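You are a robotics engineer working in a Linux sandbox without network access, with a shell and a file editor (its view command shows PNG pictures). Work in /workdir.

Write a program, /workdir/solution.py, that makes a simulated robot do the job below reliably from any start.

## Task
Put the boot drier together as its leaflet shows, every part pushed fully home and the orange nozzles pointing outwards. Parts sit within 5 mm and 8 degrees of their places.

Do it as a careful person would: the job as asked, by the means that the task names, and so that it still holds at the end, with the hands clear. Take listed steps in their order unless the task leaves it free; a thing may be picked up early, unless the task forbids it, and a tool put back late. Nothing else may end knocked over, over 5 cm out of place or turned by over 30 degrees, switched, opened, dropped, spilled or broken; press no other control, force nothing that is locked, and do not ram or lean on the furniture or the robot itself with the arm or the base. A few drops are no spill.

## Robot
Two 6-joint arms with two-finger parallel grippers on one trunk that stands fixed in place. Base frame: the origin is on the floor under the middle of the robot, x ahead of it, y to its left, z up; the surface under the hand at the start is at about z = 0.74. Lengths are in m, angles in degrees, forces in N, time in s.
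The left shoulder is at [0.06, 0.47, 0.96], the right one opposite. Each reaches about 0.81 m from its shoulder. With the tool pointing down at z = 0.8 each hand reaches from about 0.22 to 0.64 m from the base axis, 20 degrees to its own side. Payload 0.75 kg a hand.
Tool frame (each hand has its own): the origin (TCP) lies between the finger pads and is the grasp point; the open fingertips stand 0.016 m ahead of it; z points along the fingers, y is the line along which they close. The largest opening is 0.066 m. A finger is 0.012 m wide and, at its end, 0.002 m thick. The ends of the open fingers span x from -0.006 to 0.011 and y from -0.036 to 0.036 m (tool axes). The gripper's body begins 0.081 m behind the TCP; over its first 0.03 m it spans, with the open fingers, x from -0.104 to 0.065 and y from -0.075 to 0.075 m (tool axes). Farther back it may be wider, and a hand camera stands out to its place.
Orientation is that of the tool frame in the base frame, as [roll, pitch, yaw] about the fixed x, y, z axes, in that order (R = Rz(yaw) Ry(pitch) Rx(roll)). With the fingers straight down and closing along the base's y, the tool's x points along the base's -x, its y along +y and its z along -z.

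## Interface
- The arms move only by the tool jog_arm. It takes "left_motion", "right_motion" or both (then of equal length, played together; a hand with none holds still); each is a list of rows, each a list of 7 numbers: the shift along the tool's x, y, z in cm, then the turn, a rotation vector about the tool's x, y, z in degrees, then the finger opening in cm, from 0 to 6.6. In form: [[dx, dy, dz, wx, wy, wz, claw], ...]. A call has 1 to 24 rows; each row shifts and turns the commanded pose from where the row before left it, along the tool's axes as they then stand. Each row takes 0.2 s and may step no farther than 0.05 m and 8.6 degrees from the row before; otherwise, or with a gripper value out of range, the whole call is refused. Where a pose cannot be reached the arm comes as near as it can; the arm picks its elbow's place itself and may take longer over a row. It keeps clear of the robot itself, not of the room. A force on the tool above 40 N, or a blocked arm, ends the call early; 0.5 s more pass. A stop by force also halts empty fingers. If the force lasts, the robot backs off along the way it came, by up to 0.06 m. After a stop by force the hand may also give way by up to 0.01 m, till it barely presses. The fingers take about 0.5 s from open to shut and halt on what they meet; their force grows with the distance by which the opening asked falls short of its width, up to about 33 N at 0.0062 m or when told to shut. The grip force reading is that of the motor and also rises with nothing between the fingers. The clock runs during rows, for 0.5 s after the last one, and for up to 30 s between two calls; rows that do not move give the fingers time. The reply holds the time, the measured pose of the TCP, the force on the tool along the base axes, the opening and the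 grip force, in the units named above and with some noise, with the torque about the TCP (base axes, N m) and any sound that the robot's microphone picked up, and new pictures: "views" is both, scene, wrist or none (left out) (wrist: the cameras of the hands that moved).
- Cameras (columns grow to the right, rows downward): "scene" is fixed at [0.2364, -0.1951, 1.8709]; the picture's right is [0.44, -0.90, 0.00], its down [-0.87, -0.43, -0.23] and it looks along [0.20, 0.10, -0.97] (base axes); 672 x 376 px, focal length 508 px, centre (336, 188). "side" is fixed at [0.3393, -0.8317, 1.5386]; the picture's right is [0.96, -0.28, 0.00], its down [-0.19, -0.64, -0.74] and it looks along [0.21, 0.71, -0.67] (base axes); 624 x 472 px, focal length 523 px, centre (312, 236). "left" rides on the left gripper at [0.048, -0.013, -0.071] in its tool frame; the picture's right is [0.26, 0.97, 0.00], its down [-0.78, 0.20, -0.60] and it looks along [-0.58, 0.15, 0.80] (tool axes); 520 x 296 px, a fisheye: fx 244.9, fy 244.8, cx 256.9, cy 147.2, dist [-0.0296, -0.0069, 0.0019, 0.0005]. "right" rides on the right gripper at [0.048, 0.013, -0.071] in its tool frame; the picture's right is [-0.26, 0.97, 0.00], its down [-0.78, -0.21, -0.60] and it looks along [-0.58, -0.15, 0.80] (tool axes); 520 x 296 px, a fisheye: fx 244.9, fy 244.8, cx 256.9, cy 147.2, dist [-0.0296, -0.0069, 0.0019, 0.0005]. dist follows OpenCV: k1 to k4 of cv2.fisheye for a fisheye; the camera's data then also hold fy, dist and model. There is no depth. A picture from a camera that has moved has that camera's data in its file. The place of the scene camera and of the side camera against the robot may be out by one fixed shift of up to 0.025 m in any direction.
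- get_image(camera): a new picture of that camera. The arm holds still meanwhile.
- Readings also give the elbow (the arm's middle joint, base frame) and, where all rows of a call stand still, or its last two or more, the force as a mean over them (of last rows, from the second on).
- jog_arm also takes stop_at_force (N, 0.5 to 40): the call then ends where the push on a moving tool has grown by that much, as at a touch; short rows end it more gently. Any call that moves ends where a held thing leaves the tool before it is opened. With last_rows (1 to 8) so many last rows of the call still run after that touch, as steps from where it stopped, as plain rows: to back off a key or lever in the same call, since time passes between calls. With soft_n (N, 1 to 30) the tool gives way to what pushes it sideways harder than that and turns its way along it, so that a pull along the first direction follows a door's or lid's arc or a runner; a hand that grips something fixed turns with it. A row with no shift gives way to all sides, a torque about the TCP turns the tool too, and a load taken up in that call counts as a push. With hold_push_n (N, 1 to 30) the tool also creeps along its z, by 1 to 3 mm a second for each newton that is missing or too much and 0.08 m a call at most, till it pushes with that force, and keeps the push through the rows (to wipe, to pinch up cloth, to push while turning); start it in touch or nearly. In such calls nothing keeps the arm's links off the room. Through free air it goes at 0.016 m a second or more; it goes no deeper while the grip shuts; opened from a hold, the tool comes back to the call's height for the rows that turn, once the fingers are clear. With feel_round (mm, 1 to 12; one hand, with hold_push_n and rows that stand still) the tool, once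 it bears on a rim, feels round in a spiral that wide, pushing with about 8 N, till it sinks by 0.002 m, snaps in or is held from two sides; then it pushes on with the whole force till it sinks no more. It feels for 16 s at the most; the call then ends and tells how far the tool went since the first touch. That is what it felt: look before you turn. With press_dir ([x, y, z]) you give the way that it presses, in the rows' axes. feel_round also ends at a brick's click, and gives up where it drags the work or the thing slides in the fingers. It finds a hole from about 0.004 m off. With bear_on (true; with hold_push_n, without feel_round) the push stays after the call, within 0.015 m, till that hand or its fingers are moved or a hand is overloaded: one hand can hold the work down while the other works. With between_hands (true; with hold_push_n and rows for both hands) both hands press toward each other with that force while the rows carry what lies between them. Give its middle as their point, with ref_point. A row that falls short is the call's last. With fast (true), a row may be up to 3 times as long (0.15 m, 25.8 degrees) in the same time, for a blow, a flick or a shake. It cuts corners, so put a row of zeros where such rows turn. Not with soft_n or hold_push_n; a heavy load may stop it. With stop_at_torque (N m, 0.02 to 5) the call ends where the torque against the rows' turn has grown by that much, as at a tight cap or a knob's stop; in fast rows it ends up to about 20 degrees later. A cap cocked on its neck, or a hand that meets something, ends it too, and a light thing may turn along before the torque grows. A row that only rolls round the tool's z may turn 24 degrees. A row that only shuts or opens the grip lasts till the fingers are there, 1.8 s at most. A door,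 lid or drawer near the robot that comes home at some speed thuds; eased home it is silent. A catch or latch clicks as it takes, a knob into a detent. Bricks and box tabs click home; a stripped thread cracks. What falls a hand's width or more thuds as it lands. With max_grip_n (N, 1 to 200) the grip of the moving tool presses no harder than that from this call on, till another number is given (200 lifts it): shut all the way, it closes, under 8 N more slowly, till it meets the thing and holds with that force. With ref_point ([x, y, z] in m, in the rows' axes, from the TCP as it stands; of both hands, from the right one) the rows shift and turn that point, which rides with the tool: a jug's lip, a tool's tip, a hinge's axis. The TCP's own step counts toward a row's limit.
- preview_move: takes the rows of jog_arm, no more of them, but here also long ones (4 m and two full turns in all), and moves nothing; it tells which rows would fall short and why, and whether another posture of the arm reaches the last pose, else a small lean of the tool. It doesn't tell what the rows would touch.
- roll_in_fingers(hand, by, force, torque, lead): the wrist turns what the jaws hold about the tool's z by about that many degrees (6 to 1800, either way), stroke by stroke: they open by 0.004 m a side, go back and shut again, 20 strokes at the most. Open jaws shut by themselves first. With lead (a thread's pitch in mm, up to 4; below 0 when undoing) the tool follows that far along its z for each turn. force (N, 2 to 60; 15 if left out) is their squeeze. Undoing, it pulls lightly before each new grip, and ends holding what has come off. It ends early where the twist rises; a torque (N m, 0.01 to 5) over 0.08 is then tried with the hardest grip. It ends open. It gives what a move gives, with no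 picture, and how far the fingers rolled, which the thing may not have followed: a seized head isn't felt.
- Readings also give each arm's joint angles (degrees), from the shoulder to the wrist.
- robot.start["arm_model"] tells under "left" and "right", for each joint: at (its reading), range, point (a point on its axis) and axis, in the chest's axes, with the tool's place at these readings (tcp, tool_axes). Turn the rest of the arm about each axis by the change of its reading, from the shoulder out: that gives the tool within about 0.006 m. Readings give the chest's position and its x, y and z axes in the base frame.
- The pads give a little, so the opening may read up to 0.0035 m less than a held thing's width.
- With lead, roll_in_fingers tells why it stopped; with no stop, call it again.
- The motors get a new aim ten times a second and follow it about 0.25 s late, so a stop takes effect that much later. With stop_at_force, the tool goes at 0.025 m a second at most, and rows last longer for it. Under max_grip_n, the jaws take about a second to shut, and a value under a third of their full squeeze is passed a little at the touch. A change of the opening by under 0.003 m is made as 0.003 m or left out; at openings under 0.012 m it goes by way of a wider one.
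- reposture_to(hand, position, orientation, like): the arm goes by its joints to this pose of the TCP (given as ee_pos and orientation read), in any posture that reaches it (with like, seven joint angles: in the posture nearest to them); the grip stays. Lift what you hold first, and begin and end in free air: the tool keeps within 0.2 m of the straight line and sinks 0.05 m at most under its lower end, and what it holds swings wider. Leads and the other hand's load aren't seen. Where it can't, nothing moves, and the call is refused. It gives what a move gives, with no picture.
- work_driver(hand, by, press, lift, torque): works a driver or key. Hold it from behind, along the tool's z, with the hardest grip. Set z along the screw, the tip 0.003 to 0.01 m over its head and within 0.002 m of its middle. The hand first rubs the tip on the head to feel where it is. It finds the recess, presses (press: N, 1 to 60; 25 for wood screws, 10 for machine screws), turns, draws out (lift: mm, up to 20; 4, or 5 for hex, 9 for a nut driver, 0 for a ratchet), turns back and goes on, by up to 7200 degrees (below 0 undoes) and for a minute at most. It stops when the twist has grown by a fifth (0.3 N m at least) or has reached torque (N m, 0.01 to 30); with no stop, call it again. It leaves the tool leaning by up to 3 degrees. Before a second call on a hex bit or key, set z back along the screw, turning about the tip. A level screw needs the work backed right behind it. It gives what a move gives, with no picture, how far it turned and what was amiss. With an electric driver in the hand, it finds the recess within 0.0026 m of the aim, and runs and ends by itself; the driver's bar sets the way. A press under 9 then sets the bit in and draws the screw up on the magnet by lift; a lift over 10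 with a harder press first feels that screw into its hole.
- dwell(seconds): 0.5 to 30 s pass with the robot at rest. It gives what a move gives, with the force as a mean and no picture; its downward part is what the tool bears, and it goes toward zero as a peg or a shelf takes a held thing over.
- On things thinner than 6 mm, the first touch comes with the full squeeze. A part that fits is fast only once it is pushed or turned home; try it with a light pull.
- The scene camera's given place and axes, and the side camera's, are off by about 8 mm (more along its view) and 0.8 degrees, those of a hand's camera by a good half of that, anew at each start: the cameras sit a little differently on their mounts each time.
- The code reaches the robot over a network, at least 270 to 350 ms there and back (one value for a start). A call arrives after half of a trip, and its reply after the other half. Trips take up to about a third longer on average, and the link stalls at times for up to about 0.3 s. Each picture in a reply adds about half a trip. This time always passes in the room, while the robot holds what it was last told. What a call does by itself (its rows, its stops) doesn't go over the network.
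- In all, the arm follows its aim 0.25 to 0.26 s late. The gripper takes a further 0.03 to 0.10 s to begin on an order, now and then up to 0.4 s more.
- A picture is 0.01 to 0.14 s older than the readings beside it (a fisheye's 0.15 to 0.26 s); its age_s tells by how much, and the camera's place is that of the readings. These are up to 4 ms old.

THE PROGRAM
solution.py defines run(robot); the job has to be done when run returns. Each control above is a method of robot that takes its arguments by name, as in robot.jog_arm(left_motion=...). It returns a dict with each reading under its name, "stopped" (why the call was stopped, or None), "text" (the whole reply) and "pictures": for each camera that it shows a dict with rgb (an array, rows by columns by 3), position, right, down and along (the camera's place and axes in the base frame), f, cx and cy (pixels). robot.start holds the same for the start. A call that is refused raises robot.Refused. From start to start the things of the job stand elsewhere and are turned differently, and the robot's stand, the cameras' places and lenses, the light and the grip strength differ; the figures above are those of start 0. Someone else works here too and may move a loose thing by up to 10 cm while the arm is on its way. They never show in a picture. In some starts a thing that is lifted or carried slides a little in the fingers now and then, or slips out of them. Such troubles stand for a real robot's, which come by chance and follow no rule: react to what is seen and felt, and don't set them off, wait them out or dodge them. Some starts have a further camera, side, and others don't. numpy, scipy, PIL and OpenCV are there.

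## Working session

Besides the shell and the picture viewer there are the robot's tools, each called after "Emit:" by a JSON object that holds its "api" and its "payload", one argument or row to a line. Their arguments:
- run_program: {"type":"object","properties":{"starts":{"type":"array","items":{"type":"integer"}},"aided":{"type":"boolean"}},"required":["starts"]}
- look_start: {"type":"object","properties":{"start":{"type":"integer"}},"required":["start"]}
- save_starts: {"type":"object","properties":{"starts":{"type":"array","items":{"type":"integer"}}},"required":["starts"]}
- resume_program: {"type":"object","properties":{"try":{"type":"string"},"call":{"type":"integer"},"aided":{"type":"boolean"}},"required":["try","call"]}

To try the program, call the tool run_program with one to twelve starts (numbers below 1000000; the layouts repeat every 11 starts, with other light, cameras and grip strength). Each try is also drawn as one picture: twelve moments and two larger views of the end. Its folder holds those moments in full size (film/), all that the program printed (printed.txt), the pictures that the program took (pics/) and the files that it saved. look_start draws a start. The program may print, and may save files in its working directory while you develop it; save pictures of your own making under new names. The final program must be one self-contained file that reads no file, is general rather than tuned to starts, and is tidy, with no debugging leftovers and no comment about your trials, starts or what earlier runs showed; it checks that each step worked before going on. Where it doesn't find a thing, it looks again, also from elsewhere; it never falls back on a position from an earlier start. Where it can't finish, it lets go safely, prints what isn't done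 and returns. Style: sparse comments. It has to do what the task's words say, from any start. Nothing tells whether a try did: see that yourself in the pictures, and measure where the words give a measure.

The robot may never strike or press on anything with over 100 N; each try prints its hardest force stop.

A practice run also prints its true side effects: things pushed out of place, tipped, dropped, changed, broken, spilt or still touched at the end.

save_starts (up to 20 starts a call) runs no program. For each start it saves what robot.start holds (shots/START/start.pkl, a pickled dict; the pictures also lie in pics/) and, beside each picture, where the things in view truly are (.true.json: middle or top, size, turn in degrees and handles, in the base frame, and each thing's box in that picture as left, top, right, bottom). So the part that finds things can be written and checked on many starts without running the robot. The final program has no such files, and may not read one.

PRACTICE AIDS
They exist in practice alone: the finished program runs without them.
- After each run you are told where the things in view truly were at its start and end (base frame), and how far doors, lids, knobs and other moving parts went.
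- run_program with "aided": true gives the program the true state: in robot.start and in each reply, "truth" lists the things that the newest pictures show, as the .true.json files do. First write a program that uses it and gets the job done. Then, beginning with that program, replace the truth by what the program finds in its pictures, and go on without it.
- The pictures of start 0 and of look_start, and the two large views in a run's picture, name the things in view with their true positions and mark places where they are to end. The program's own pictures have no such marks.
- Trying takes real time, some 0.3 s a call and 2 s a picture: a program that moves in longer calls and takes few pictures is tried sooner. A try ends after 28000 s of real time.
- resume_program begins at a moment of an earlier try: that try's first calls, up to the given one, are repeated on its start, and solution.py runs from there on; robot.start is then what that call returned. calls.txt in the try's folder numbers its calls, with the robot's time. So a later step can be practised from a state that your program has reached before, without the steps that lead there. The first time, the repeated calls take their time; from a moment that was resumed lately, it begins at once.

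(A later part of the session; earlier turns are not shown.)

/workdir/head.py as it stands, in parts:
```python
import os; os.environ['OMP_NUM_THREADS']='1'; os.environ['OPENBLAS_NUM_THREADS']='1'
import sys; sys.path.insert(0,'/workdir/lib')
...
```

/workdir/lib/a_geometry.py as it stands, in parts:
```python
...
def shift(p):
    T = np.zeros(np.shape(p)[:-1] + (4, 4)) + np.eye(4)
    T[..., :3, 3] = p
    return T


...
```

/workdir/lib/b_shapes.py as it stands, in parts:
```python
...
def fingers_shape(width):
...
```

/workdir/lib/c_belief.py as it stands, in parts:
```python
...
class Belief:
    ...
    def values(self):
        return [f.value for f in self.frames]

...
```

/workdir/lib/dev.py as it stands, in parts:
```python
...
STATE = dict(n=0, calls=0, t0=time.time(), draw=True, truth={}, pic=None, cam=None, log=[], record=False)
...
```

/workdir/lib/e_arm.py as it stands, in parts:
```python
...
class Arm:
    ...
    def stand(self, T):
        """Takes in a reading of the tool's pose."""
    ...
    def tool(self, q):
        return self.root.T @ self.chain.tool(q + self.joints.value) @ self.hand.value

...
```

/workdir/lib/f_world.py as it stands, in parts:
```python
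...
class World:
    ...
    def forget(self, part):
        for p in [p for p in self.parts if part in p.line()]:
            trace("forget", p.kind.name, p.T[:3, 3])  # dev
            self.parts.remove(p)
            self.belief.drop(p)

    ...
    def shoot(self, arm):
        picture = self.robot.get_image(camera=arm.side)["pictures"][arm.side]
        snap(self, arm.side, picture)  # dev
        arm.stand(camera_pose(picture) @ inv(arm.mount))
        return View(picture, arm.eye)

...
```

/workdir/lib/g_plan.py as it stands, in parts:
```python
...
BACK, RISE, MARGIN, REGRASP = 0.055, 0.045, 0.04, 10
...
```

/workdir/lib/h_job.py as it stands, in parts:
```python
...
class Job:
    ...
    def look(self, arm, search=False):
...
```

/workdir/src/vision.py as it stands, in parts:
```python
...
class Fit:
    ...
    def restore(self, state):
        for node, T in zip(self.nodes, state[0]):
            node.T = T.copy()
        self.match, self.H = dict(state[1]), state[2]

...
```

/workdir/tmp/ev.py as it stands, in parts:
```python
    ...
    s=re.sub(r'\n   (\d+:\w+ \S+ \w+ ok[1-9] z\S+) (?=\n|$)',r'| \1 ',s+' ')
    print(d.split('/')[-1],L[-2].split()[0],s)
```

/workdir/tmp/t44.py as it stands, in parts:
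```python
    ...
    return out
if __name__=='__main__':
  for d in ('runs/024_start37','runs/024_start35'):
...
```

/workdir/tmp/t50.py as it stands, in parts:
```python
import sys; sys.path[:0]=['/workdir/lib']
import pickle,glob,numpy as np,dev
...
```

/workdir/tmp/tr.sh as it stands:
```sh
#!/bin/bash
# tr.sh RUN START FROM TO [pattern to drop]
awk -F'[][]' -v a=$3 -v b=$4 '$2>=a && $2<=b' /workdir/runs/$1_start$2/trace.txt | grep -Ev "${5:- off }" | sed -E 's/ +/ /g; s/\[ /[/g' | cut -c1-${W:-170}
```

```bash
cd /workdir && sed -i "s/L\[-2\].split()\[0\]/L[-2][:5]/" tmp/ev.py && python tmp/ev.py 033 | sed -E 's/\| [0-9]+:[a-z]+ [0-9.]+ [lr] ok[1-9] (z\S+)/\1/g; s/[0-9]+:TROUBLE test drop//g; s/ +/ /g' | cut -c1-400; cat > tmp/endcrop.py <<'E'
import cv2,glob,numpy as np,sys
I=[cv2.resize(cv2.imread(sorted(glob.glob(f'/workdir/runs/{d}/film/*.png'))[-1]),(672,376)) for d in sys.argv[1:]]
if len(I)%2: I.append(np.zeros_like(I[0]))
cv2.imwrite('/workdir/tmp/a.png',np.vstack([np.hstack(I[k:k+2]) for k in range(0,len(I),2)]))
E
python tmp/endcrop.py 033_start76 033_start78 033_start79 033_start80
```

```text
033_start76 h h h h h h h h h h 
 189:fil 5.1 r 200:Jfil[0,1,-5,10,3,-11] 208:Jfil[0,-13,3,-245,-8,-2] F B 222:Jfil[0,-14,5,-305,0,16] F B ok1 z-1.4 
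 260:lon 0.0 l EXC TypeError: Value after * must be an iterable, not NoneType 
033_start77 [480] h h h h h h z-1.5 
 162:lon 0.0 l 173:DROP long pipe 0.92 [ 0.39 -0.02 0.882] 176:forget long pipe [ 0.39 -0.02 0.881] z0.1 z0.4 z-1.2 z-1.1 z0.5 z0.3 z-1.8 
 438:pad 2.6 r ok1 z-1.1 473:CHECK 
033_start78 [727] h h h h h h 
 123:fil 4.6 r 133:DROP filter 0 [ 0.629 -0.203 0.781] 136:forget filter [ 0.628 -0.204 0.781] z-1.7 z0.4 
 231:lon 0.0 l F ok1 z0.4 
 265:noz 0.5 r 276:DROP nozzle 0.11 [ 0.602 -0.28 0.821] 279:forget nozzle [ 0.602 -0.279 0.821] z-1.1 z0.3 
 365:sho 1.5 l 378:DROP short pipe 1 [ 0.251 -0.083 0.849] 381:forget short pipe [ 0.252 -0.084 0.85 ] 477:TROUBLE not found: short pipe 559:TROUBLE not found: short pipe 639:forget short pipe [ 0.243 -0.069 0.819] 643:TROUBLE not found: short pipe 727:TROUBLE not found: short pipe 
033_start79 [605] h h h h h 
 117:fil 2.5 r 131:DROP filter 0.71 [ 0.498 -0.133 0.888] 134:forget filter [ 0.499 -0.134 0.888] 
 152:fil 48.6 r 162:SET DOWN 2004.5 [ 0.312 -0.229 0.747] 84.55514946825252 -68.2271381548380 
 177:fil 12.5 r 205:TROUBLE the filter jammed on its way home F 224:TROUBLE the filter jammed on its way home 248:TROUBLE the filter jammed on its way home 274:TROUBLE the filter jammed on its way home 278:SET DOWN 12.5 [ 0.37 -0.42 0.74] 0.0 -90.00000000000001 z-1.7 
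 335:lon 0.0 l 346:Jlon[-3,0,-1,1,31,5] 348:DROP long pipe 1 [ 0.329 -0.089 0.849] 351:forget long pipe [ 0.329 -0.09 0.85 ] 365:Jfil[-1,-1,1,17,-28,21] 367:Jbas[6,-2,1,-7,2,-6] 369:Jfil[2,-6,-3,-209,70,0] 395:Jfil[0,4,1,213,-13,-12] 442:TROUBLE not found: long pipe 524:TROUBLE not found: long pipe 605:TROUBLE not found: long pipe 
033_start80 [871] h h h h 78:forget base [0.465 0.136 0.74 ] h h h h z-1.9 z0.7 z0.3 
 260:noz 1.0 r 270:DROP nozzle 0.16 [ 0.581 -0.136 0.871] 273:forget nozzle [ 0.58 -0.136 0.871] 
 279:noz 16.6 r 290:SET DOWN 10.0 [ 0.28 -0.431 0.74 ] 0.0 90.0 z-0.3 
 340:noz 30.7 r 351:SET DOWN 18.4 [ 0.269 -0.462 0.758] 90.0 0.0 
 364:noz 7.0 r 373:Jnoz[2,-1,1,-34,-170,-9] 376:Jnoz[-1,0,3,-155,141,2] ok1 z-0.5 z1.1 
 429:sho 0.0 l 440:DROP short pipe 0 [0.507 0.333 0.786] 443:forget short pipe [0.507 0.333 0.788] 
 447:sho 0.0 l 460:TROUBLE the left arm did not get there: stopped in row 8 (left hand): the held 461:forget short pipe [0.232 0.139 0.892] 
 469:sho 33.8 l 477:SET DOWN 17.9 [0.28 0.461 0.757] 90.0 180.0 478:TROUBLE the left arm did not get there: stopped in row 7 (left hand): the held 479:forget short pipe [0.281 0.462 0.802] z-0.2 
 514:pad 1.8 r 528:DROP paddle 1 [0.251 0.062 0.923] 531:forget paddle [0.251 0.063 0.922] 541:Jbas[10,0,0,7,27,-104] 543:forget short pipe [0.26 0.053 0.797] 617:TROUBLE not found: paddle 700:TROUBLE not found: short pipe 783:TROUBLE not found: short pipe 869:TROUBLE not found: short pipe 
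033_start81 [613] h h h h h h h 
 153:fil 9.1 r 165:DROP filter 0 [ 0.629 -0.176 0.78 ] 168:forget filter [ 0.631 -0.174 0.784] z-1.8 z0.7 
 246:lon 0.0 l F ok1 z0.4 
 277:noz 0.5 r 291:DROP nozzle 1 [0.348 0.041 0.992] 297:forget nozzle [0.341 0.048 1.005] 306:Jpad[-11,-22,0,6,-8,-523] z-0.9 
 337:pad 0.7 r 346:SET DOWN 1000.0 [ 0.28 -0.42 0.74] 0.0 90.0 z-0.1 
 396:sho 1.3 l 405:DROP short pipe 0.14 [0.49 0.37 0.86] 408:forget short pipe [0.488 0.371 0.862] z0.7 
 447:sho 12.0 l 460:DROP short pipe 0.35 [0.32 0.259 0.927] 463:forget short pipe [0.32 0.259 0.927] 
 467:sho 6.4 l 477:TROUBLE missed the short pipe 479:forget short pipe [0.48 0.443 0.766] 
 483:sho 3.2 l 493:Jsho[-7,0,-1,-5,29,-15] F ok1 z-0.8 
 520:pad 1.8 r 530:DROP paddle 0 [ 0.282 -0.419 0.786] 533:forget paddle [ 0.282 -0.419 0.787] z-0. 
 573:pad 8.6 r 585:DROP paddle 1 [ 0.252 -0.083 0.919] 590:Jpad[0,1,-41,22,-7,-11] ok1 z-0.4 611:CHECK 
```

View /workdir/tmp/a.png

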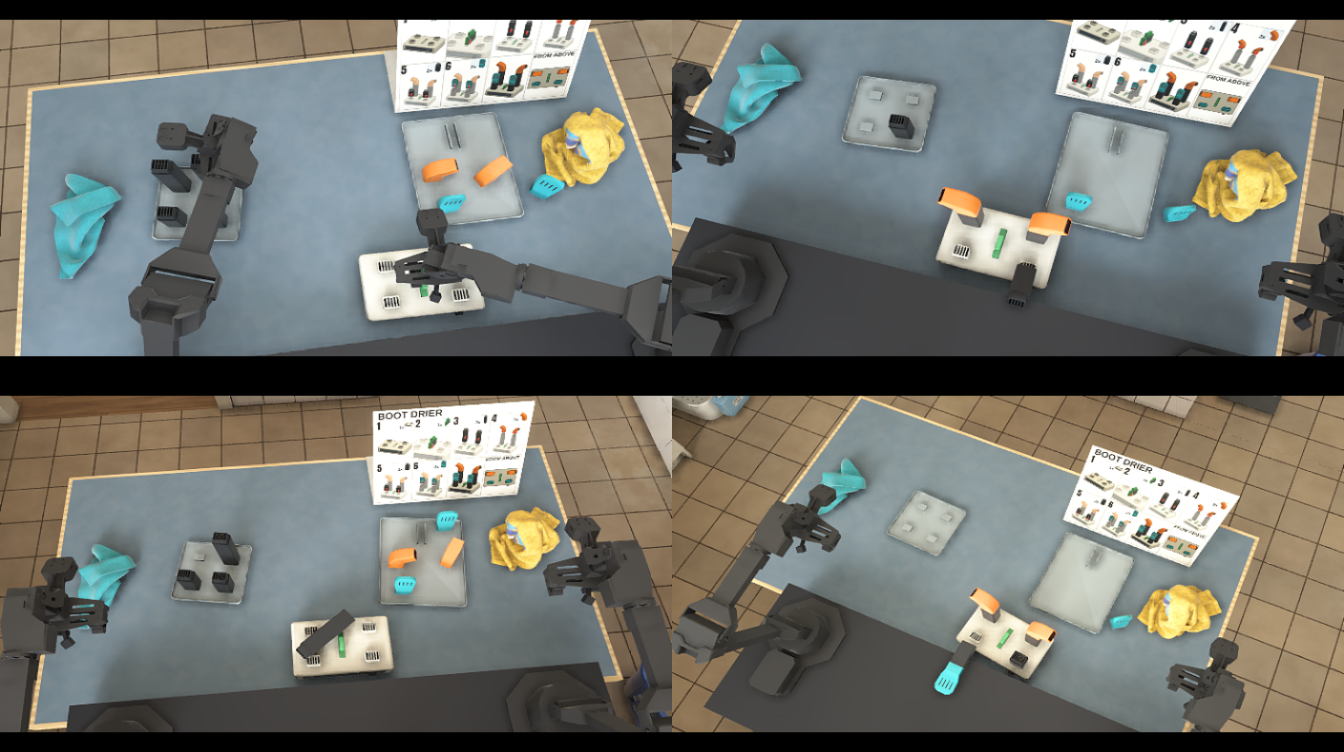

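```bash
cd /workdir && cat lib/d_vision.py; ls runs/033_start79/pics | tail -4; cat runs/033_start79/pics/$(ls runs/033_start79/pics | grep json | tail -1) | head -c 600
```

```text
from c_belief import *

# ---------------------------------------------------------------- pictures

MIX = np.array([[-1 / 3] * 3, [1 / 3] * 3, [1, -0.3, -0.7], [-1, 0.6, 0.4], [-0.6, 1, -0.4]], np.float32)
TABLE = 0.74
MODEL_ERROR = spread(0.2, 0.2)


def camera_pose(picture):
    axes = np.array([picture["right"], picture["down"], picture["along"]]).T
    return pose(Rotation.from_matrix(axes).as_matrix(), picture["position"])


class View:
    def __init__(self, picture, eye):
        self.eye, self.maps = eye, {}
        self.rgb = cv2.GaussianBlur(np.asarray(picture["rgb"], np.float32), (0, 0), 0.6)
        self.size = np.array(self.rgb.shape[1::-1])
        self.f = np.array([picture["f"], picture.get("fy", picture["f"])])
        self.c = np.array([picture["cx"], picture["cy"]]) - 0.5
        self.dist = picture["dist"] if picture.get("model") == "fisheye" else None

    def bend(self, t):
        return t * (1 + sum(k * t ** (2 * i + 2) for i, k in enumerate(self.dist)))

    def project(self, points):
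        P = (points - self.eye.T[:3, 3]) @ self.eye.T[:3, :3]
        if self.dist is None:
            return P[..., :2] / np.maximum(P[..., 2:], 1e-3) * self.f + self.c
        r = np.maximum(np.hypot(P[..., :1], P[..., 1:2]), 1e-9)
        return P[..., :2] / r * self.bend(np.minimum(np.arctan2(r, P[..., 2:]), 1.5)) * self.f + self.c

    def rays(self, U):
        p = (U - self.c) / self.f
        if self.dist is None:
            return unit(np.c_[p, np.ones(len(p))]) @ self.eye.T[:3, :3].T
        r = np.maximum(np.linalg.norm(p, axis=1), 1e-9)
        t = r.copy()
        for _ in range(6):
            t += r - self.bend(t)
        return np.c_[p / r[:, None] * np.sin(t)[:, None], np.cos(t)] @ self.eye.T[:3, :3].T

    def inside(self, U):
        ok = np.all((U > 4) & (U < self.size - 5), axis=-1)
        return ok if self.dist is None else ok & (np.linalg.norm((U - self.c) / self.f, axis=-1) < 1.0)

    def slopes(self, T, P):
        """Pixels of a body's points, and how they change along the body's axes."""
        U = self.project(apply(T, P + np.eye(4, 3, -1)[:, None] * 1e-5))
        return U[0], np.moveaxis(U[1:] - U[0], 0, -1) / 1e-5

    def colours(self, U):
        U = U.astype(np.float32)
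        return cv2.remap(self.rgb, U[..., 0], U[..., 1], cv2.INTER_CUBIC, borderMode=cv2.BORDER_REPLICATE)

    def lookup(self, image, U, *layer):
        p = np.clip(U + 0.5, 0, self.size - 1).astype(int)
        return image[(*layer, p[..., 1], p[..., 0])]

    def response(self, tone):
        """For 16 directions: how well an edge of this tone near each pixel agrees with that direction."""
        if tone not in self.maps:
            F = cv2.GaussianBlur(self.rgb, (0, 0), 0.7) @ MIX[tone]
            level = cv2.blur(self.rgb.mean(2), (5, 5)) + 30
            gx, gy = (-cv2.Sobel(F, cv2.CV_32F, i, 1 - i) / 8 / level for i in (1, 0))
            g = np.hypot(gx, gy) + 1e-6
            power, gx, gy = g * g / (g * g + 0.035 ** 2), gx / g, gy / g
            M = np.zeros((16, *g.shape), np.float32)
            for k, a in enumerate(np.arange(16) * np.pi / 8):
                agree = np.clip((gx * float(np.cos(a)) + gy * float(np.sin(a)) - 0.8) * 6, 0, 1)
                M[k, 1:-1, 1:-1] = cv2.GaussianBlur(agree * power, (0, 0), 1.0)[1:-1, 1:-1]
            self.maps[tone] = M
        return self.maps[tone]

    def likeness(self, tone):
        """How well each pixel's colour suits a tone; the tone None stands for any strong colour."""
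        if "tones" not in self.maps:
            ramp = lambda v, a, b: np.clip((v - a) / (b - a), 0, 1)
            U = self.project(np.stack(np.meshgrid(np.arange(0.25, 0.7, 0.01), np.arange(-0.6, 0.6, 0.01), TABLE), -1))
            table = np.r_[self.lookup(self.rgb, U[self.inside(U)]).mean(1), 130.0]
            level = self.rgb.mean(2) / np.median(table[table > 0.6 * np.percentile(table, 70)])
            grey = np.median(np.vstack([self.rgb[(level > 0.15) & (level < 0.55)], [[50.0] * 3]]), 0) + 5
            C = self.rgb * (grey.mean() / grey)
            r, g, b = C = np.moveaxis(C / (C.sum(2, keepdims=True) + 20), -1, 0)
            plain, yellow = ramp(np.ptp(C, axis=0), 0.16, 0.10), (g - b) * (0.6 - 0.3 * ramp(self.rgb[..., 0], 225, 245))
            self.maps["tones"] = [ramp(level, 0.7, 0.52) * plain, ramp(level, 1.15, 1.35) * plain,
                                  ramp(r - g, 0.06, 0.11) * ramp(r - b, 0.13, 0.2) * ramp(r - g - yellow, -0.01, 0.02),
                                  ramp(np.minimum(g, b + 0.02) - r, 0.09, 0.14), ramp(g - np.maximum(r, b), 0.04, 0.08), 1 - plain]
        return self.maps["tones"][-1 if tone is None else tone]


def sector(n):
    return np.round(heading(n) / 22.5).astype(int) % 16


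def rim(view, body):
    """The edge points of a body that face the camera: indices, pixels, outward normals and weights."""
    S = body.shape
    look = unit(apply(inv(body.T), view.eye.T[:3, 3]) - S.P)
    f1, f2 = (look * S.N1).sum(1), (look * S.N2).sum(1)
    i = np.flatnonzero(np.where(S.flat, f1 > 0.3, f1 * f2 < 0) & (S.P[:, 2] > body.hidden_below))
    U, J = view.slopes(body.T, S.P[i])
    t = np.einsum("nij,nj->ni", J, S.D[i])
    n = unit(t)[:, ::-1] * [1, -1]
    n *= np.sign(np.einsum("nij,nj,ni->n", J, S.out[i], n))[:, None]
    return i, U, n, np.minimum(np.linalg.norm(t, axis=1) * S.length[i] / 3, 1.5)


def outline(view, body, others=()):
    """Those of them that should show in the picture."""
    found = rim(view, body)
    i, U, n, w = (a[view.inside(found[1])] for a in found)
    S, eye = body.shape, view.eye.T[:3, 3]
    rays = view.rays(np.vstack([U - 0.5 * n, U + n, U + 3 * n]))
    far, who, tone = (a.reshape(3, -1) for a in cast(eye, rays, [body] + [b for b in others if b is not body]))
    dist = np.linalg.norm(apply(body.T, S.P[i]) - eye, axis=1)
    seen = (who[0] == 0) & (far[0] > dist - 0.004) & (far[1] > dist - 0.006) & ((far[2] > dist - 0.006) | (who[2] == 0))
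    keep = seen & (S.flat[i] | np.all((who[1:] != 0) & (tone[1:] != S.tones[i]), axis=0))
    return i[keep], U[keep], n[keep], w[keep]


def silhouette(view, body, border):
    """A stamp that averages inside a body's picture, less a border round it, and its corner from the body's middle."""
    S = body.shape
    U = np.clip(view.project(apply(body.T, S.V)) - view.project(apply(body.T, S.middle)), -250, 250)
    corner = np.floor(U.min(0)).astype(int) - border
    inner = np.zeros((np.ceil(U.max(0)).astype(int) - corner + border + 1)[::-1], np.float32)
    for V in np.split((U - corner) * 16, np.cumsum([len(c) for c in S.corners])[:-1]):
        cv2.fillConvexPoly(inner, cv2.convexHull(V.astype(np.int32)), 1.0, shift=4)
    outer = cv2.dilate(inner, np.ones((2 * border + 1,) * 2)) - inner
    return inner / inner.sum() - 0.7 * outer / outer.sum(), corner


def edges_near(view, U, n, tones, reach):
    """Up to three edges of the right tone along each normal: offsets and strengths."""
    s = np.arange(-reach - 1.5, reach + 2, 1.0)
    line, side = U[:, None] + s[None, :, None] * n[:, None], n[:, None, ::-1] * [1, -1]
    C = (view.colours(line - side) + view.colours(line) + view.colours(line + side)) / 3
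    F, level = np.einsum("nsc,nc->ns", C, MIX[tones]), C.mean(2)
    g = F[:, :-1] - F[:, 1:]
    a, b, c = g[:, :-2], g[:, 1:-1], g[:, 2:]
    contrast = np.where((b > a) & (b >= c) & (b > 0), b / ((level[:, 1:-2] + level[:, 2:-1]) / 2 + 30), 0)
    at = s[1:-2] + 0.5 + np.clip(0.5 * (a - c) / np.minimum(a - 2 * b + c, -1e-6), -0.5, 0.5)
    best = np.argsort(-contrast, axis=1)[:, :3]
    contrast = np.take_along_axis(contrast, best, 1)
    return np.take_along_axis(at, best, 1), contrast ** 3 / (contrast ** 3 + 0.04 ** 3)


class Fit:
    """Moves the belief until the bodies' outlines lie on the picture's edges; ends with keep()."""

    def __init__(self, belief, view, bodies, others):
        self.belief, self.view, self.bodies, self.others = belief, view, bodies, others
        G = np.vstack([belief.rates(view.eye, b) for b in bodies])
        root = np.linalg.cholesky(G @ belief.P @ G.T + np.eye(len(G)) * 1e-12)
        self.gain = np.linalg.solve(root, G @ belief.P).T
        self.root = dict(zip(bodies, np.split(root, len(bodies))))
        self.start, self.z = belief.values(), np.zeros(len(G))
        self.terms, self.hits, self.shown = {}, dict.fromkeys(bodies, 0.0), dict.fromkeys(bodies, 0.0)

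    def go(self, z):
        self.z = z
        self.belief.correct(self.start, self.gain @ z)

    def solve(self, terms):
        H, g = np.eye(len(self.z)), self.z.copy()
        for body, (Hb, gb) in terms.items():
            H, g = H + self.root[body].T @ Hb @ self.root[body], g + self.root[body].T @ gb
        self.go(self.z - np.linalg.solve(H, g))
        return H

    def refine(self, widths):
        for width in widths:
            found, self.terms = {}, {}
            for body in self.bodies:
                i, U, n, w = outline(self.view, body, self.others)
                self.hits[body], self.shown[body] = 0.0, w.sum()
                if len(i):
                    at, power = edges_near(self.view, U, n, body.shape.tones[i], int(np.ceil(2.5 * width + 1)))
                    found[body] = body.shape.P[i], n, w, (U * n).sum(1)[:, None] + at, power
            for _ in range(3):
                for body, (P, n, w, at, power) in found.items():
                    U, J = self.view.slopes(body.T, P)
                    r = (U * n).sum(1)[:, None] - at
                    like = power * np.exp(-0.5 * (r / width) ** 2)
                    share = like / (like.sum(1, keepdims=True) + 0.15) * w[:, None] / (2 * width) ** 2
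                    g = np.einsum("ni,nij->nj", n, J)
                    J = np.c_[g, np.cross(P, g)]
                    self.terms[body] = J.T @ (J * share.sum(1)[:, None]), J.T @ (share * r).sum(1)
                    self.hits[body] = w @ (power * np.exp(-0.5 * r ** 2)).max(1)
                last = self.z
                self.solve(self.terms)
        self.go(last)
        self.evidence = sum(self.hits.values()) - 0.35 * sum(self.shown.values()) - 0.5 * self.z @ self.z
        return self

    def search(self, tries=3, span=3.0):
        """Slides the outlines along the three most uncertain ways and refines the best places."""
        found = []
        for body in self.bodies:
            i, U, n, w = outline(self.view, body, self.others)
            P = body.shape.P[i]
            J = self.view.slopes(body.T, P)[1]
            found.append((U, np.concatenate([J, np.cross(P[:, None], J)], -1) @ self.root[body], n, w, body.shape.tones[i]))
        U, A, N, W, tones = map(np.concatenate, zip(*found))
        if W.sum() < 5:
            return self.refine([1.0])
        pick = np.searchsorted(np.cumsum(W), (np.arange(160) + 0.5) / 160 * W.sum())
        _, size, ways = np.linalg.svd(A[pick].reshape(320, -1) / np.sqrt(160), full_matrices=False)
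        size, ways = size[:3], ways[:3]
        step = max(1.5, (np.prod(2 * span * size + 1.5) / 40000) ** (1 / 3))
        grid = np.stack(np.meshgrid(*[np.arange(-int(span * s / step), int(span * s / step) + 1) * step / s for s in size]), -1)
        grid = grid[(grid * grid).sum(-1) <= span ** 2]
        score = -0.64 * (grid * grid).sum(1)
        for k in pick:
            score += self.view.lookup(self.view.response(tones[k])[sector(N[k])], U[k] + grid @ (A[k] @ ways.T).T)
        results = []
        for attempt in range(2 * tries):
            if attempt % 2 == 0:
                z = grid[np.argmax(score)]
                score[np.linalg.norm((grid - z) * size, axis=1) < 4] = -np.inf
            self.go(z @ ways)
            self.refine((6.0, 4.0, 2.5, 1.5, 0.8) if attempt % 2 else (2.0, 1.3, 0.8))
            results.append((self.evidence, self.z, self.terms, dict(self.hits), dict(self.shown)))
            if sum(self.hits.values()) > 0.72 * sum(self.shown.values()) or (attempt % 2 and not np.isfinite(score.max())):
                break
        self.evidence, z, self.terms, self.hits, self.shown = max(results, key=lambda r: r[0])
        self.go(z)
        return self

    def quality(self, body):
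        return self.hits[body] / (self.shown[body] + 2)

    def keep(self, bodies=()):
        """Takes in what was measured of these bodies, and forgets the rest."""
        terms = {}
        for body in bodies:
            H, g = self.terms[body]
            damp = np.linalg.inv(np.eye(6) + H @ MODEL_ERROR)
            terms[body] = damp @ H, damp @ g
        H = self.solve(terms)
        P = self.belief.P - self.gain @ (np.eye(len(H)) - np.linalg.inv(H)) @ self.gain.T
        self.belief.P = (P + P.T) / 2
664_right.json
664_right.png
667_left.json
667_left.png
{"position": [0.5522, 0.3541, 1.0308], "right": [-0.7629, -0.6366, -0.113], "down": [-0.3754, 0.2938, 0.8791], "along": [-0.5264, 0.7131, -0.4631], "f": 244.9, "cx": 256.9, "cy": 147.2, "fy": 244.8, "dist": [-0.0296, -0.0069, 0.0019, 0.0005], "model": "fisheye", "age_s": 0.235}
```

```bash
cd /workdir && cat lib/c_belief.py | sed -n 1,110p; sed -n 1,100p lib/b_shapes.py; ls runs/033_start79/dbg | sed -n '/35[0-9]/,/380/p' | head -14 | tr '\n' ' '; ls runs/033_start79/pics | grep png | awk -F_ '$1>380 && $1<425' | tr '\n' ' '; ls runs/033_start79/ck | sort -n | tail -6 | tr '\n' ' '; ls runs/033_start78/ck | sort -n | tail -8 | tr '\n' ' ';ls runs/033_start80/ck | sort -n | tail -8 | tr '\n' ' '
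```

```text
from b_shapes import *

# ---------------------------------------------------------------- belief: one Kalman filter over all poses


class Frame:
    """An uncertain pose in the frame of its parent (None: the world)."""
    hidden_below = -1.0

    def __init__(self, parent, value, shape=None):
        self.parent, self.value, self.shape = parent, value, shape

    def local(self):
        return self.value

    def nudged(self, value, d):
        return value @ small(d)

    def rates(self):
        return np.eye(6)

    def line(self):
        return [self] + (self.parent.line() if self.parent else [])


class Joints(Frame):
    """The tool's pose by the joint readings, which are off by uncertain offsets."""

    def __init__(self, parent, chain):
        super().__init__(parent, np.zeros(6))
        self.chain, self.q = chain, np.zeros(6)

    def local(self):
        return self.chain.tool(self.q + self.value)

    def nudged(self, value, d):
        return value + d

    def rates(self):
        return self.chain.rates(self.q + self.value)


class Belief:
    def __init__(self):
        self.frames, self.P = [], np.zeros((0, 0))

    def slot(self, frame):
        k = self.frames.index(frame)
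        return slice(6 * k, 6 * k + 6)

    def add(self, frame, cov):
        self.frames.append(frame)
        self.P = np.pad(self.P, (0, 6))
        self.loosen(frame, cov)
        self.refresh()
        return frame

    def drop(self, frame):
        self.P = np.delete(np.delete(self.P, self.slot(frame), 0), self.slot(frame), 1)
        self.frames.remove(frame)

    def refresh(self):
        for f in sorted(self.frames, key=lambda f: len(f.line())):
            f.T = f.parent.T @ f.local() if f.parent else f.local()

    def loosen(self, frame, cov, keep=1.0):
        s = self.slot(frame)
        self.P[s] *= keep
        self.P[:, s] *= keep
        self.P[s, s] += cov

    def rates(self, a, b):
        """How b's pose in a's frame changes with the errors, along b's axes."""
        G, ours, theirs = np.zeros((6, len(self.P))), b.line(), a.line() if a else []
        for f in set(ours) ^ set(theirs):
            G[:, self.slot(f)] = adjoint(inv(b.T) @ f.T) @ f.rates() * (1 if f in ours else -1)
        return G

    def doubt(self, a, b):
        G = self.rates(a, b)
        return G @ self.P @ G.T

    def values(self):
        return [f.value for f in self.frames]

    def correct(self, values, d):
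        for f, value, step in zip(self.frames, values, d.reshape(-1, 6)):
            f.value = f.nudged(value, step)
        self.refresh()

    def turn_round(self, frame):
        signs = np.ones(len(self.P))
        signs[self.slot(frame)] = [-1, -1, 1] * 2
        self.P, frame.value = self.P * np.outer(signs, signs), frame.value @ turn(Z, 180)
        self.refresh()

    def hang(self, frame, parent):
        """From now on the frame moves with this parent."""
        A = np.eye(len(self.P))
        A[self.slot(frame)] = self.rates(parent, frame)
        self.P = A @ self.P @ A.T
        frame.parent, frame.value = parent, inv(parent.T) @ frame.T if parent else frame.T

    def assume(self, a, b, T, cov):
        """Takes in that b, as seen from a, stands where the world pose T now is."""
        G = self.rates(a, b)
        gain = np.linalg.solve(G @ self.P @ G.T + cov, G @ self.P).T
        self.P = self.P - gain @ G @ self.P
        self.P = (self.P + self.P.T) / 2
        self.correct(self.values(), gain @ gap(b.T, T))
from a_geometry import *

# ---------------------------------------------------------------- shapes, built in mm

DARK, LIGHT, ORANGE, TEAL, GREEN = range(5)
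BASE_TOP, SPIGOT, LONG, SHORT = 55.0, 19.5, 158.0, 88.0


def ring(a, b, r, z, x=0.0, y=0.0):
    """Corners of a rounded rectangle, a by b."""
    t = np.radians(np.add.outer([0, 90, 180, 270], [0, 30, 60, 90] if r > 0 else [45]))
    c = np.array([[1, 1], [-1, 1], [-1, -1], [1, -1]])[:, None] * [a / 2 - r, b / 2 - r]
    p = (c + r * np.stack([np.cos(t), np.sin(t)], -1)).reshape(-1, 2) + [x, y]
    return np.c_[p, np.full(len(p), z)]


def upright(width, low, high, x, y):
    return np.array([[x + s * width / 2, y, z] for s, z in ((-1, low), (1, low), (1, high), (-1, high))])


class Shape:
    """Convex solids, with points along their edges and along the borders of their marks."""

    def __init__(self, tone, step=3.0):
        self.tone, self.step, self.solids, self.boxes, self.corners, self.rows = tone, step, [], [], [], []

    def edge(self, a, b, n1, n2, out, tone):
        length = np.linalg.norm(b - a)
        n = max(1, int(round(length / self.step)))
        for t in (np.arange(n) + 0.5) / n:
            self.rows.append([*(a + (b - a) * t) / 1000, *unit(b - a), *n1, *n2, *out, tone, length / n / 1000])

    def solid(self, *rings, edges=True):
        V = np.vstack(rings).astype(float)
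        hull = ConvexHull(V)
        planes = hull.equations[np.unique(hull.equations.round(4), axis=0, return_index=True)[1]]
        self.solids.append((planes[:, :3], planes[:, 3] / 1000))
        self.boxes.append(np.array([V.max(0) + V.min(0), V.max(0) - V.min(0)]) / 2000)
        self.corners.append(V / 1000)
        for i, (corners, neighbours) in enumerate(zip(hull.simplices, hull.neighbors)):
            for k, j in enumerate(neighbours):
                n1, n2 = hull.equations[i, :3], hull.equations[j, :3]
                if edges and j > i and n1 @ n2 < 0.99999:
                    self.edge(V[corners[k - 1]], V[corners[k - 2]], n1, n2, n1 + n2, self.tone)
        return self

    def mark(self, V, normal, tone=DARK, sides=None, inward=False):
        for k in range(len(V)) if sides is None else sides:
            a, b = V[k], V[(k + 1) % len(V)]
            out = unit(np.cross(b - a, normal))
            self.edge(a, b, normal, normal, out * np.sign(out @ (a - V.mean(0))) * (-1 if inward else 1), tone)
        return self

    def spigot(self, x, y, z):
        top = z + SPIGOT
        self.solid(ring(34.5, 26.5, 3, z, x, y), ring(34.5, 26.5, 3, top - 2, x, y), ring(30.5, 22.5, 2, top, x, y))
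        for at, width in ((-12.4, 4.2), (-6, 3.5), (0, 3.5), (6, 3.5), (12.4, 4.2)):
            self.mark(ring(width, 21, 0, top - 1.4, x + at, y), Z)
        return self

    def done(self):
        A = np.array(self.rows).reshape(-1, 17)
        self.P, self.D, self.N1, self.N2, self.out = (A[:, i:i + 3] for i in range(0, 15, 3))
        self.tones, self.length = A[:, 15].astype(int), A[:, 16]
        self.flat, self.V = np.all(self.N1 == self.N2, axis=1), np.vstack(self.corners)
        self.middle = np.average([b[0] for b in self.boxes], 0, [b[1].prod() for b in self.boxes])
        return self


def base_shape():
    S = Shape(LIGHT, 4.0).solid(ring(240, 150, 8, 3), ring(240, 150, 8, BASE_TOP - 4), ring(232, 142, 6, BASE_TOP),
                                ring(234, 144, 6, 0))
    for x in (-70, 70):
        S.spigot(x, -40, BASE_TOP).spigot(x, 40, BASE_TOP)
    return S.mark(ring(14.5, 70.4, 0, BASE_TOP), Z).mark(upright(201, 12, 41.5, 0, -75), -Y).done()


def pipe_shape(height):
    return Shape(DARK).solid(ring(42, 34, 5, 0), ring(42, 34, 5, height - SPIGOT)).spigot(0, 0, height - SPIGOT).done()


def paddle_shape():
    R = [ring(*r) for r in ((42, 34, 5, 0), (42, 34, 5, 23), (53.5, 16, 5, 41), (54.2, 15.5, 5, 71),
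                            (45.5, 13.5, 5, 82), (23, 8.5, 3, 88))]
    S = Shape(TEAL).solid(*R[:2]).solid(*R[1:3]).solid(*R[2:])
    for side in (-1, 1):
        for x in (-15, -5, 5, 15):
            S.mark(upright(2.6, 46, 70, x, side * 8), side * Y, sides=(1, 3))
    return S.done()


def nozzle_shape():
    def section(outer, inner, width, r=4.5, rim=0.0):
        a, b = np.array([outer[0], 0, outer[1]]), np.array([inner[0], 0, inner[1]])
        p = ring(np.linalg.norm(b - a) - 2 * rim, width - 2 * rim, r, 0)
        return (a + b) / 2 + p[:, :1] * unit(b - a) + p[:, 1:2] * Y

    mouth = ((38.5, 77.5), (49, 54), 31.5)
    R = [ring(42, 34, 4.5, 0), ring(42, 34, 4.5, 23), section((-17, 43), (20.5, 30), 34), section((-5, 58), (24, 39.5), 36),
         section((12.5, 69), (30, 44), 35), section(*mouth)]
383_right.png 386_left.png 390_left.png 394_left.png 410_right.png 412_right.png 414_right.png 417_right.png 419_right.png 421_right.png 423_left.png 335.pkl 346.pkl 350.pkl 442.pkl 524.pkl 605.pkl 353.pkl 365.pkl 376.pkl 380.pkl 477.pkl 559.pkl 643.pkl 727.pkl 504.pkl 514.pkl 527.pkl 530.pkl 617.pkl 700.pkl 783.pkl 869.pkl 
```

```bash
cd /workdir && python - <<'E'
import cv2,glob,numpy as np,os
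rows=[]
for s,c0 in ((78,381),(79,351),(80,531)):
    fs=[f for f in sorted(glob.glob(f'/workdir/runs/033_start{s}/dbg/*.jpg')) if int(os.path.basename(f)[:3])>c0][:3]
    rows.append(np.hstack([cv2.resize(cv2.imread(f),None,fx=0.48,fy=0.48,interpolation=cv2.INTER_AREA) for f in fs]))
cv2.imwrite('/workdir/tmp/a.png',np.vstack(rows))
E
```

```text
(no output)
```

View /workdir/tmp/a.png

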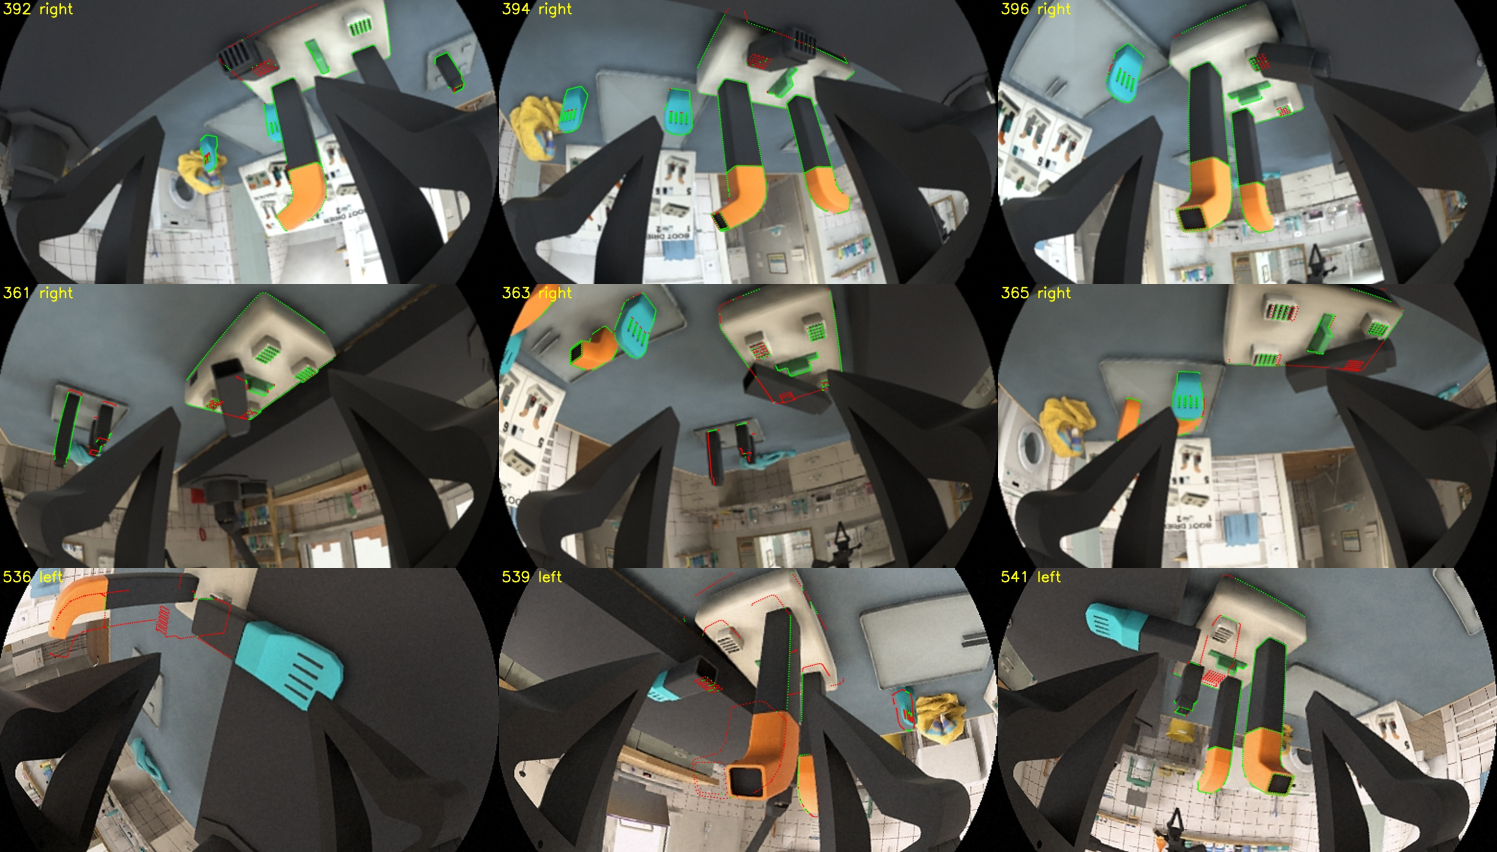

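```bash
cd /workdir && ls runs/033_start79/pics | grep png | awk -F_ '$1>=394' | head -5 | tr '\n' ' '; grep -n "get_image" runs/033_start79/calls.txt | awk -F: '$1>340' | head -5; sed -n 347,361p runs/033_start79/calls.txt | tr '\n' ';'; cat > tmp/t51.py <<'E'
"""Replays looks after a checkpoint: t51.py RUNDIR CK N [level]"""
import os; os.environ['OMP_NUM_THREADS']='1'
import sys; sys.path[:0]=['/workdir/lib']
import pickle,glob,json,numpy as np,dev
from h_job import *
def pictures(d,after):
    calls=[int(l.split()[0]) for l in open(f'/workdir/runs/{d}/calls.txt') if 'get_image' in l]
    fs=[f for f in sorted(glob.glob(f'/workdir/runs/{d}/pics/*.png'),key=lambda f:int(os.path.basename(f).split('_')[0])) if not os.path.basename(f).startswith('000')]
    assert len(fs)==len(calls),(len(fs),len(calls))
    for c,f in zip(calls,fs):
        if c>after:
            p=json.load(open(f[:-4]+'.json')); p['rgb']=cv2.imread(f)[:,:,::-1]
            yield c,f.split('_')[-1][:-4],p
class Fake:
    def get_image(s,camera): return {'pictures':{camera:s.p}}
def replay(d,ck,n,stop=True):
    r=Fake(); job=dev.restore(f'/workdir/runs/{d}/ck/{ck}.pkl',r); w=job.world
    for a in job.arms.values():
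        if a.held:
            p,a.held,w.dropped=a.held,None,True; w.forget(p); w.hints+=[(p.kind,shift(-Z*z)@p.T) for z in (RISE,0.02,0)]
        a.width=OPEN; a.hand.shape=fingers_shape(OPEN)
    for k,(c,side,r.p) in zip(range(n),pictures(d,ck)):
        dev.STATE['calls']=c; arm=job.arms[side]
        arm.other.stand(shift((0.3,np.sign(arm.other.chain.shoulder[1])*0.47,1.08))@DOWN)
        yield job,arm,c
if __name__=='__main__':
    os.makedirs('/workdir/runs/replay',exist_ok=True); os.chdir('/workdir/runs/replay'); os.system('rm -rf dbg')
    dev.LEVEL=int(sys.argv[4]) if sys.argv[4:] else 1
    for job,arm,c in replay(sys.argv[1],int(sys.argv[2]),int(sys.argv[3])): job.look(arm,True)
E
python tmp/t51.py 033_start79 350 8 2 | grep probe | sed -E 's/ +/ /g' | cut -c1-100 | head -50
```

```text
394_left.png 410_right.png 412_right.png 414_right.png 417_right.png 342:342 793.7 s get_image
346:346 801.0 s get_image
361:361 839.3 s get_image
363:363 848.5 s get_image
365:365 858.9 s get_image
347 810.1 s jog_arm;348 812.4 s jog_arm;349 814.1 s jog_arm;350 815.8 s jog_arm;351 817.5 s jog_arm;352 818.8 s jog_arm;353 820.3 s jog_arm;354 823.0 s jog_arm;355 824.3 s jog_arm;356 825.8 s jog_arm;357 828.5 s jog_arm;358 829.9 s reposture_to;359 835.5 s jog_arm;360 838.9 s jog_arm;361 839.3 s get_image;[361] probe long pipe [ 0.335 -0.088 0.805] 0 87 0.25 60 0.35 0.12 -6.2 True
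[361] probe long pipe [ 0.341 -0.086 0.837] 0 93 0.39 57 0.42 0.16 1.1 True
[361] probe long pipe [ 0.343 -0.089 0.845] 0 95 0.31 75 0.49 0.16 -4.9 True
[361] probe short pipe [0.324 0.027 0.742] 0 60 0.13 48 0.45 0.81 -11.2 False
[361] probe short pipe [0.313 0.026 0.742] 0 167 0.13 54 0.43 0.99 -11.9 False
[361] probe long pipe [0.327 0.024 0.759] 90 45 0.0 2 0.08 0.99 -1.0 False
[361] probe short pipe [0.332 0.031 0.742] 0 3 0.21 55 0.46 0.6 -9.8 False
[361] probe long pipe [0.22 0.131 0.759] 90 -134 0.0 1 0.05 1.0 -0.6 False
[361] probe short pipe [0.329 0.018 0.759] 90 45 0.0 0 0.0 1.0 0.0 False
[361] probe short pipe [0.283 0.065 0.742] 0 75 0.12 22 0.24 0.99 -5.0 False
[361] probe short pipe [0.274 0.072 0.742] 0 11 0.05 20 0.18 1.0 -6.3 False
[361] probe long pipe [0.318 0.022 0.742] 0 75 0.41 21 0.18 0.98 2.1 False
[361] probe long pipe [0.323 0.016 0.74 ] 0 -2 0.27 35 0.29 0.4 -3.4 False
[361] probe long pipe [0.322 0.016 0.741] 0 164 0.47 21 0.23 0.8 2.5 False
[361] probe short pipe [0.253 0.082 0.762] 90 -69 0.4 5 0.25 1.0 0.9 False
[363] probe long pipe [ 0.326 -0.094 0.807] 0 85 0.28 73 0.98 0.31 -5.2 True
[363] probe long pipe [ 0.334 -0.082 0.839] 0 89 0.27 73 0.95 0.42 -8.0 True
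[363] probe long pipe [ 0.331 -0.094 0.853] 0 94 0.19 103 0.97 0.38 -16.8 True
[363] probe short pipe [0.402 0.085 0.758] 90 139 0.37 9 0.45 0.78 0.0 False
[363] probe short pipe [0.39 0.031 0.76 ] 90 30 0.32 17 0.39 0.97 -0.5 False
[363] probe short pipe [0.365 0.018 0.758] 90 -29 0.28 8 0.37 0.76 -0.3 False
[363] probe short pipe [0.396 0.037 0.764] 90 117 0.84 19 0.45 0.98 10.9 False
[363] probe short pipe [0.351 0.111 0.763] 90 43 0.49 37 0.54 0.95 6.2 False
[363] probe short pipe [0.4 0.038 0.763] 90 135 0.81 18 0.67 0.96 8.2 False
[363] probe short pipe [0.285 0.132 0.741] 0 32 0.23 29 0.52 0.88 -4.0 False
[363] probe short pipe [0.26 0.218 0.763] 90 167 0.42 16 0.37 0.95 2.0 False
[363] probe short pipe [0.283 0.137 0.741] 0 163 0.2 21 0.52 0.81 -4.0 False
[363] probe short pipe [0.285 0.131 0.741] 0 137 0.26 28 0.5 0.92 -3.1 False
[363] probe short pipe [0.331 0.178 0.763] 90 137 0.37 21 0.54 0.91 1.2 False
[363] probe short pipe [0.265 0.24 0.76 ] 90 -130 0.41 19 0.67 0.95 1.4 False
[363] probe long pipe [0.397 0.037 0.763] 90 111 0.69 35 0.59 0.97 13.0 False
[363] probe long pipe [0.321 0.171 0.764] 90 150 0.45 68 0.57 0.97 7.3 False
[363] probe long pipe [0.387 0.027 0.76 ] 90 21 0.33 15 0.43 0.96 -0.5 False
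[363] probe long pipe [0.399 0.041 0.76 ] 90 36 0.62 35 0.58 0.97 9.5 False
[363] probe long pipe [0.337 0.166 0.759] 90 -159 0.36 64 0.63 0.96 0.1 False
[363] probe long pipe [0.402 0.044 0.759] 90 128 0.64 36 0.6 0.96 5.4 False
[365] probe long pipe [ 0.335 -0.088 0.817] 0 89 0.24 64 0.99 0.13 -8.1 True
[365] probe long pipe [ 0.328 -0.091 0.828] 0 87 0.22 97 0.99 0.21 -12.3 True
[365] probe long pipe [ 0.324 -0.079 0.846] 0 94 0.25 111 0.99 0.22 -12.3 True
[365] probe short pipe [0.346 0.177 0.765] 90 -72 0.38 24 0.47 0.82 -1.8 False
[365] probe short pipe [0.322 0.137 0.759] 90 -42 0.7 16 0.61 0.83 6.9 False
[365] probe short pipe [0.378 0.193 0.758] 90 133 0.54 17 0.51 0.86 4.0 False
[365] probe short pipe [0.341 0.092 0.765] 90 86 0.37 15 0.43 0.84 -0.0 False
[365] probe short pipe [0.342 0.089 0.759] 90 1 0.25 18 0.41 0.89 -1.6 False
[365] probe short pipe [0.346 0.177 0.76 ] 90 179 0.23 18 0.45 0.89 -1.8 False
[365] probe short pipe [ 0.444 -0.018 0.762] 90 16 0.49 14 0.41 0.64 0.7 False
[365] probe short pipe [ 0.439 -0.018 0.766] 90 109 0.58 13 0.33 0.7 1.7 False
[365] probe short pipe [0.394 0.058 0.761] 90 -138 0.46 23 0.49 0.75 1.6 False
[365] probe short pipe [0.388 0.055 0.765] 90 -55 0.48 24 0.48 0.77 2.5 False
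[365] probe short pipe [ 0.404 -0.011 0.758] 90 -61 0.65 10 0.43 0.84 4.0 False
```

```bash
cd /workdir && sed -n 526,537p runs/033_start80/calls.txt | tr '\n' ';'; python - <<'E'
import sys; sys.path[:0]=['/workdir/lib']
import pickle,numpy as np,dev
from h_job import *
job=dev.restore('/workdir/runs/033_start80/ck/530.pkl',None)
L=pickle.load(open(f'/workdir/runs/033_start80/loads.pkl','rb'))
for c,side,aim,q,f,t,st in L:
    if 527<=c<=536: T=job.arms[side].tool(q); print(c,side,T[:3,3],T[:3,2].round(2),f,st or '')
E
W=150 tmp/tr.sh 033 79 177 224 ' off |probe|facing|track' | tail -32 | cut -c1-150
```

```text
526 1202.1 s jog_arm;527 1202.5 s get_image;528 1211.3 s jog_arm;529 1213.0 s jog_arm;530 1214.8 s jog_arm;531 1216.5 s jog_arm;532 1217.8 s reposture_to;533 1223.3 s jog_arm;534 1229.1 s jog_arm;535 1232.6 s jog_arm;536 1232.9 s get_image;537 1242.9 s jog_arm;528 right [0.252 0.058 0.985] [-0.    0.66 -0.75] [0.6 1.  3.3] 
533 right [ 0.299 -0.469  1.085] [ 0.03  0.   -1.  ] [ 5.6 -0.7  3.7] 
534 left [0.055 0.111 0.889] [-0.33  0.14 -0.93] [-1.   5.6 -0.1] 
535 left [0.067 0.031 0.963] [ 0.67 -0.01 -0.74] [ 2.5  8.6 -0.5] 
[187] refit filter 0.77 235 
[187] DELIVER filter 1.6
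[190] refit filter 0.72 233 
[192] refit filter 0.74 233 
[192] hover [0.6 1.3 0.3 0.1 -0.7 -0.1]
[195] refit filter 0.74 233 
[195] hover [0.4 0.6 1.4 -1.7 0.3 7. ]
[197] plunge 0 [0. 0.] [0.3 0.1 37.8 -2.1 -1.5 -8.1] doubt [0.6 0.6 0.5 5.5 8.1 7.3]
[198] sink 27.0 0 [2.3 -1. 31.6 -7.2 -11.4 1.7] [-4.3 -7.9 9. ] 0.0349
[199] sink 27.0 4 [2.5 -0.9 29.9 -4.1 -9.2 2.2] [0.3 -0.3 8.6] 0.0349
[200] sink 27.0 11 [1.5 -0.5 28. -3.9 -1.9 -1.7] [0.7 4. 11.8] 0.0349
[201] sink 20.0 4 [2.1 -0.9 24.9 -8.3 -5.3 1.4] [-3.2 -6.9 14.3] 0.0349
[202] sink 16.9 4 [3.1 -1.2 24.6 -2.5 -14.7 1. ] [-7.4 -17.1 19.7] 0.0349
[203] sink 16.6 8 [3.3 -1.5 24.1 -2.3 -16.3 0.9] [-8.6 -21.5 24.6] 0.0349
[204] sink 16.1 11 [3.2 -1.6 24.1 -2.3 -16.2 -0.9] [-8.2 -21.6 28.1] 0.0349
[205] sink 24.1 2 [2.6 -1.5 23.8 2. 4.2 -2.7] [-1.8 -9.1 4. ] 0.0349
[205] TROUBLE the filter jammed on its way home
[209] refit filter 0.71 239 
[209] DELIVER filter 2.0
[211] refit filter 0.73 239 
[213] refit filter 0.74 239 
[213] hover [-0.2 -0.6 -0.1 -0.9 0.4 1.5]
[217] plunge 0 [0. 0.] [0. -0.4 38.5 1.2 4.2 -1.6] doubt [0.8 0.6 0.6 5.4 8.3 7.2]
[218] sink 27.0 0 [3.4 -1.3 36.4 3.2 -14.8 -9.8] [-0.8 -3.9 10.1] 0.0349
[219] >> jog_arm stopped in row 2 (right hand): it sank and bears again, or is held from two sides; the commanded pose is now the measured one ['the r
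[220] refit filter 0.63 176 
[220] felt [0.4 -0.5 28.9 -5.5 55. 4.8] [0.2 -1.7 -0.4] true [0.287 -0.01 0.79 ] y-91.0 t10 est [0.295 -0.014 0.79 ] true [0.286 -0.015 0.74 ] y-90.0 
[221] sink 20.9 4 [3.1 -0.9 27.3 -10.3 -13.8 5.1] [-0.8 -1.7 12.7] 0.0349
[222] sink 19.3 14 [3.9 -1.4 26.6 -6.1 -13.2 2. ] [-7.2 -15.7 27.1] 0.0349
[223] sink 18.6 17 [4. -1.6 26.5 -5.5 -9.8 1.8] [-9.8 -19.8 31.6] 0.0349
[224] sink 26.5 2 [2.9 -1. 26.1 1.1 4.3 1.3] [-3.6 -7.2 4.2] 0.0349
[224] TROUBLE the filter jammed on its way home
```

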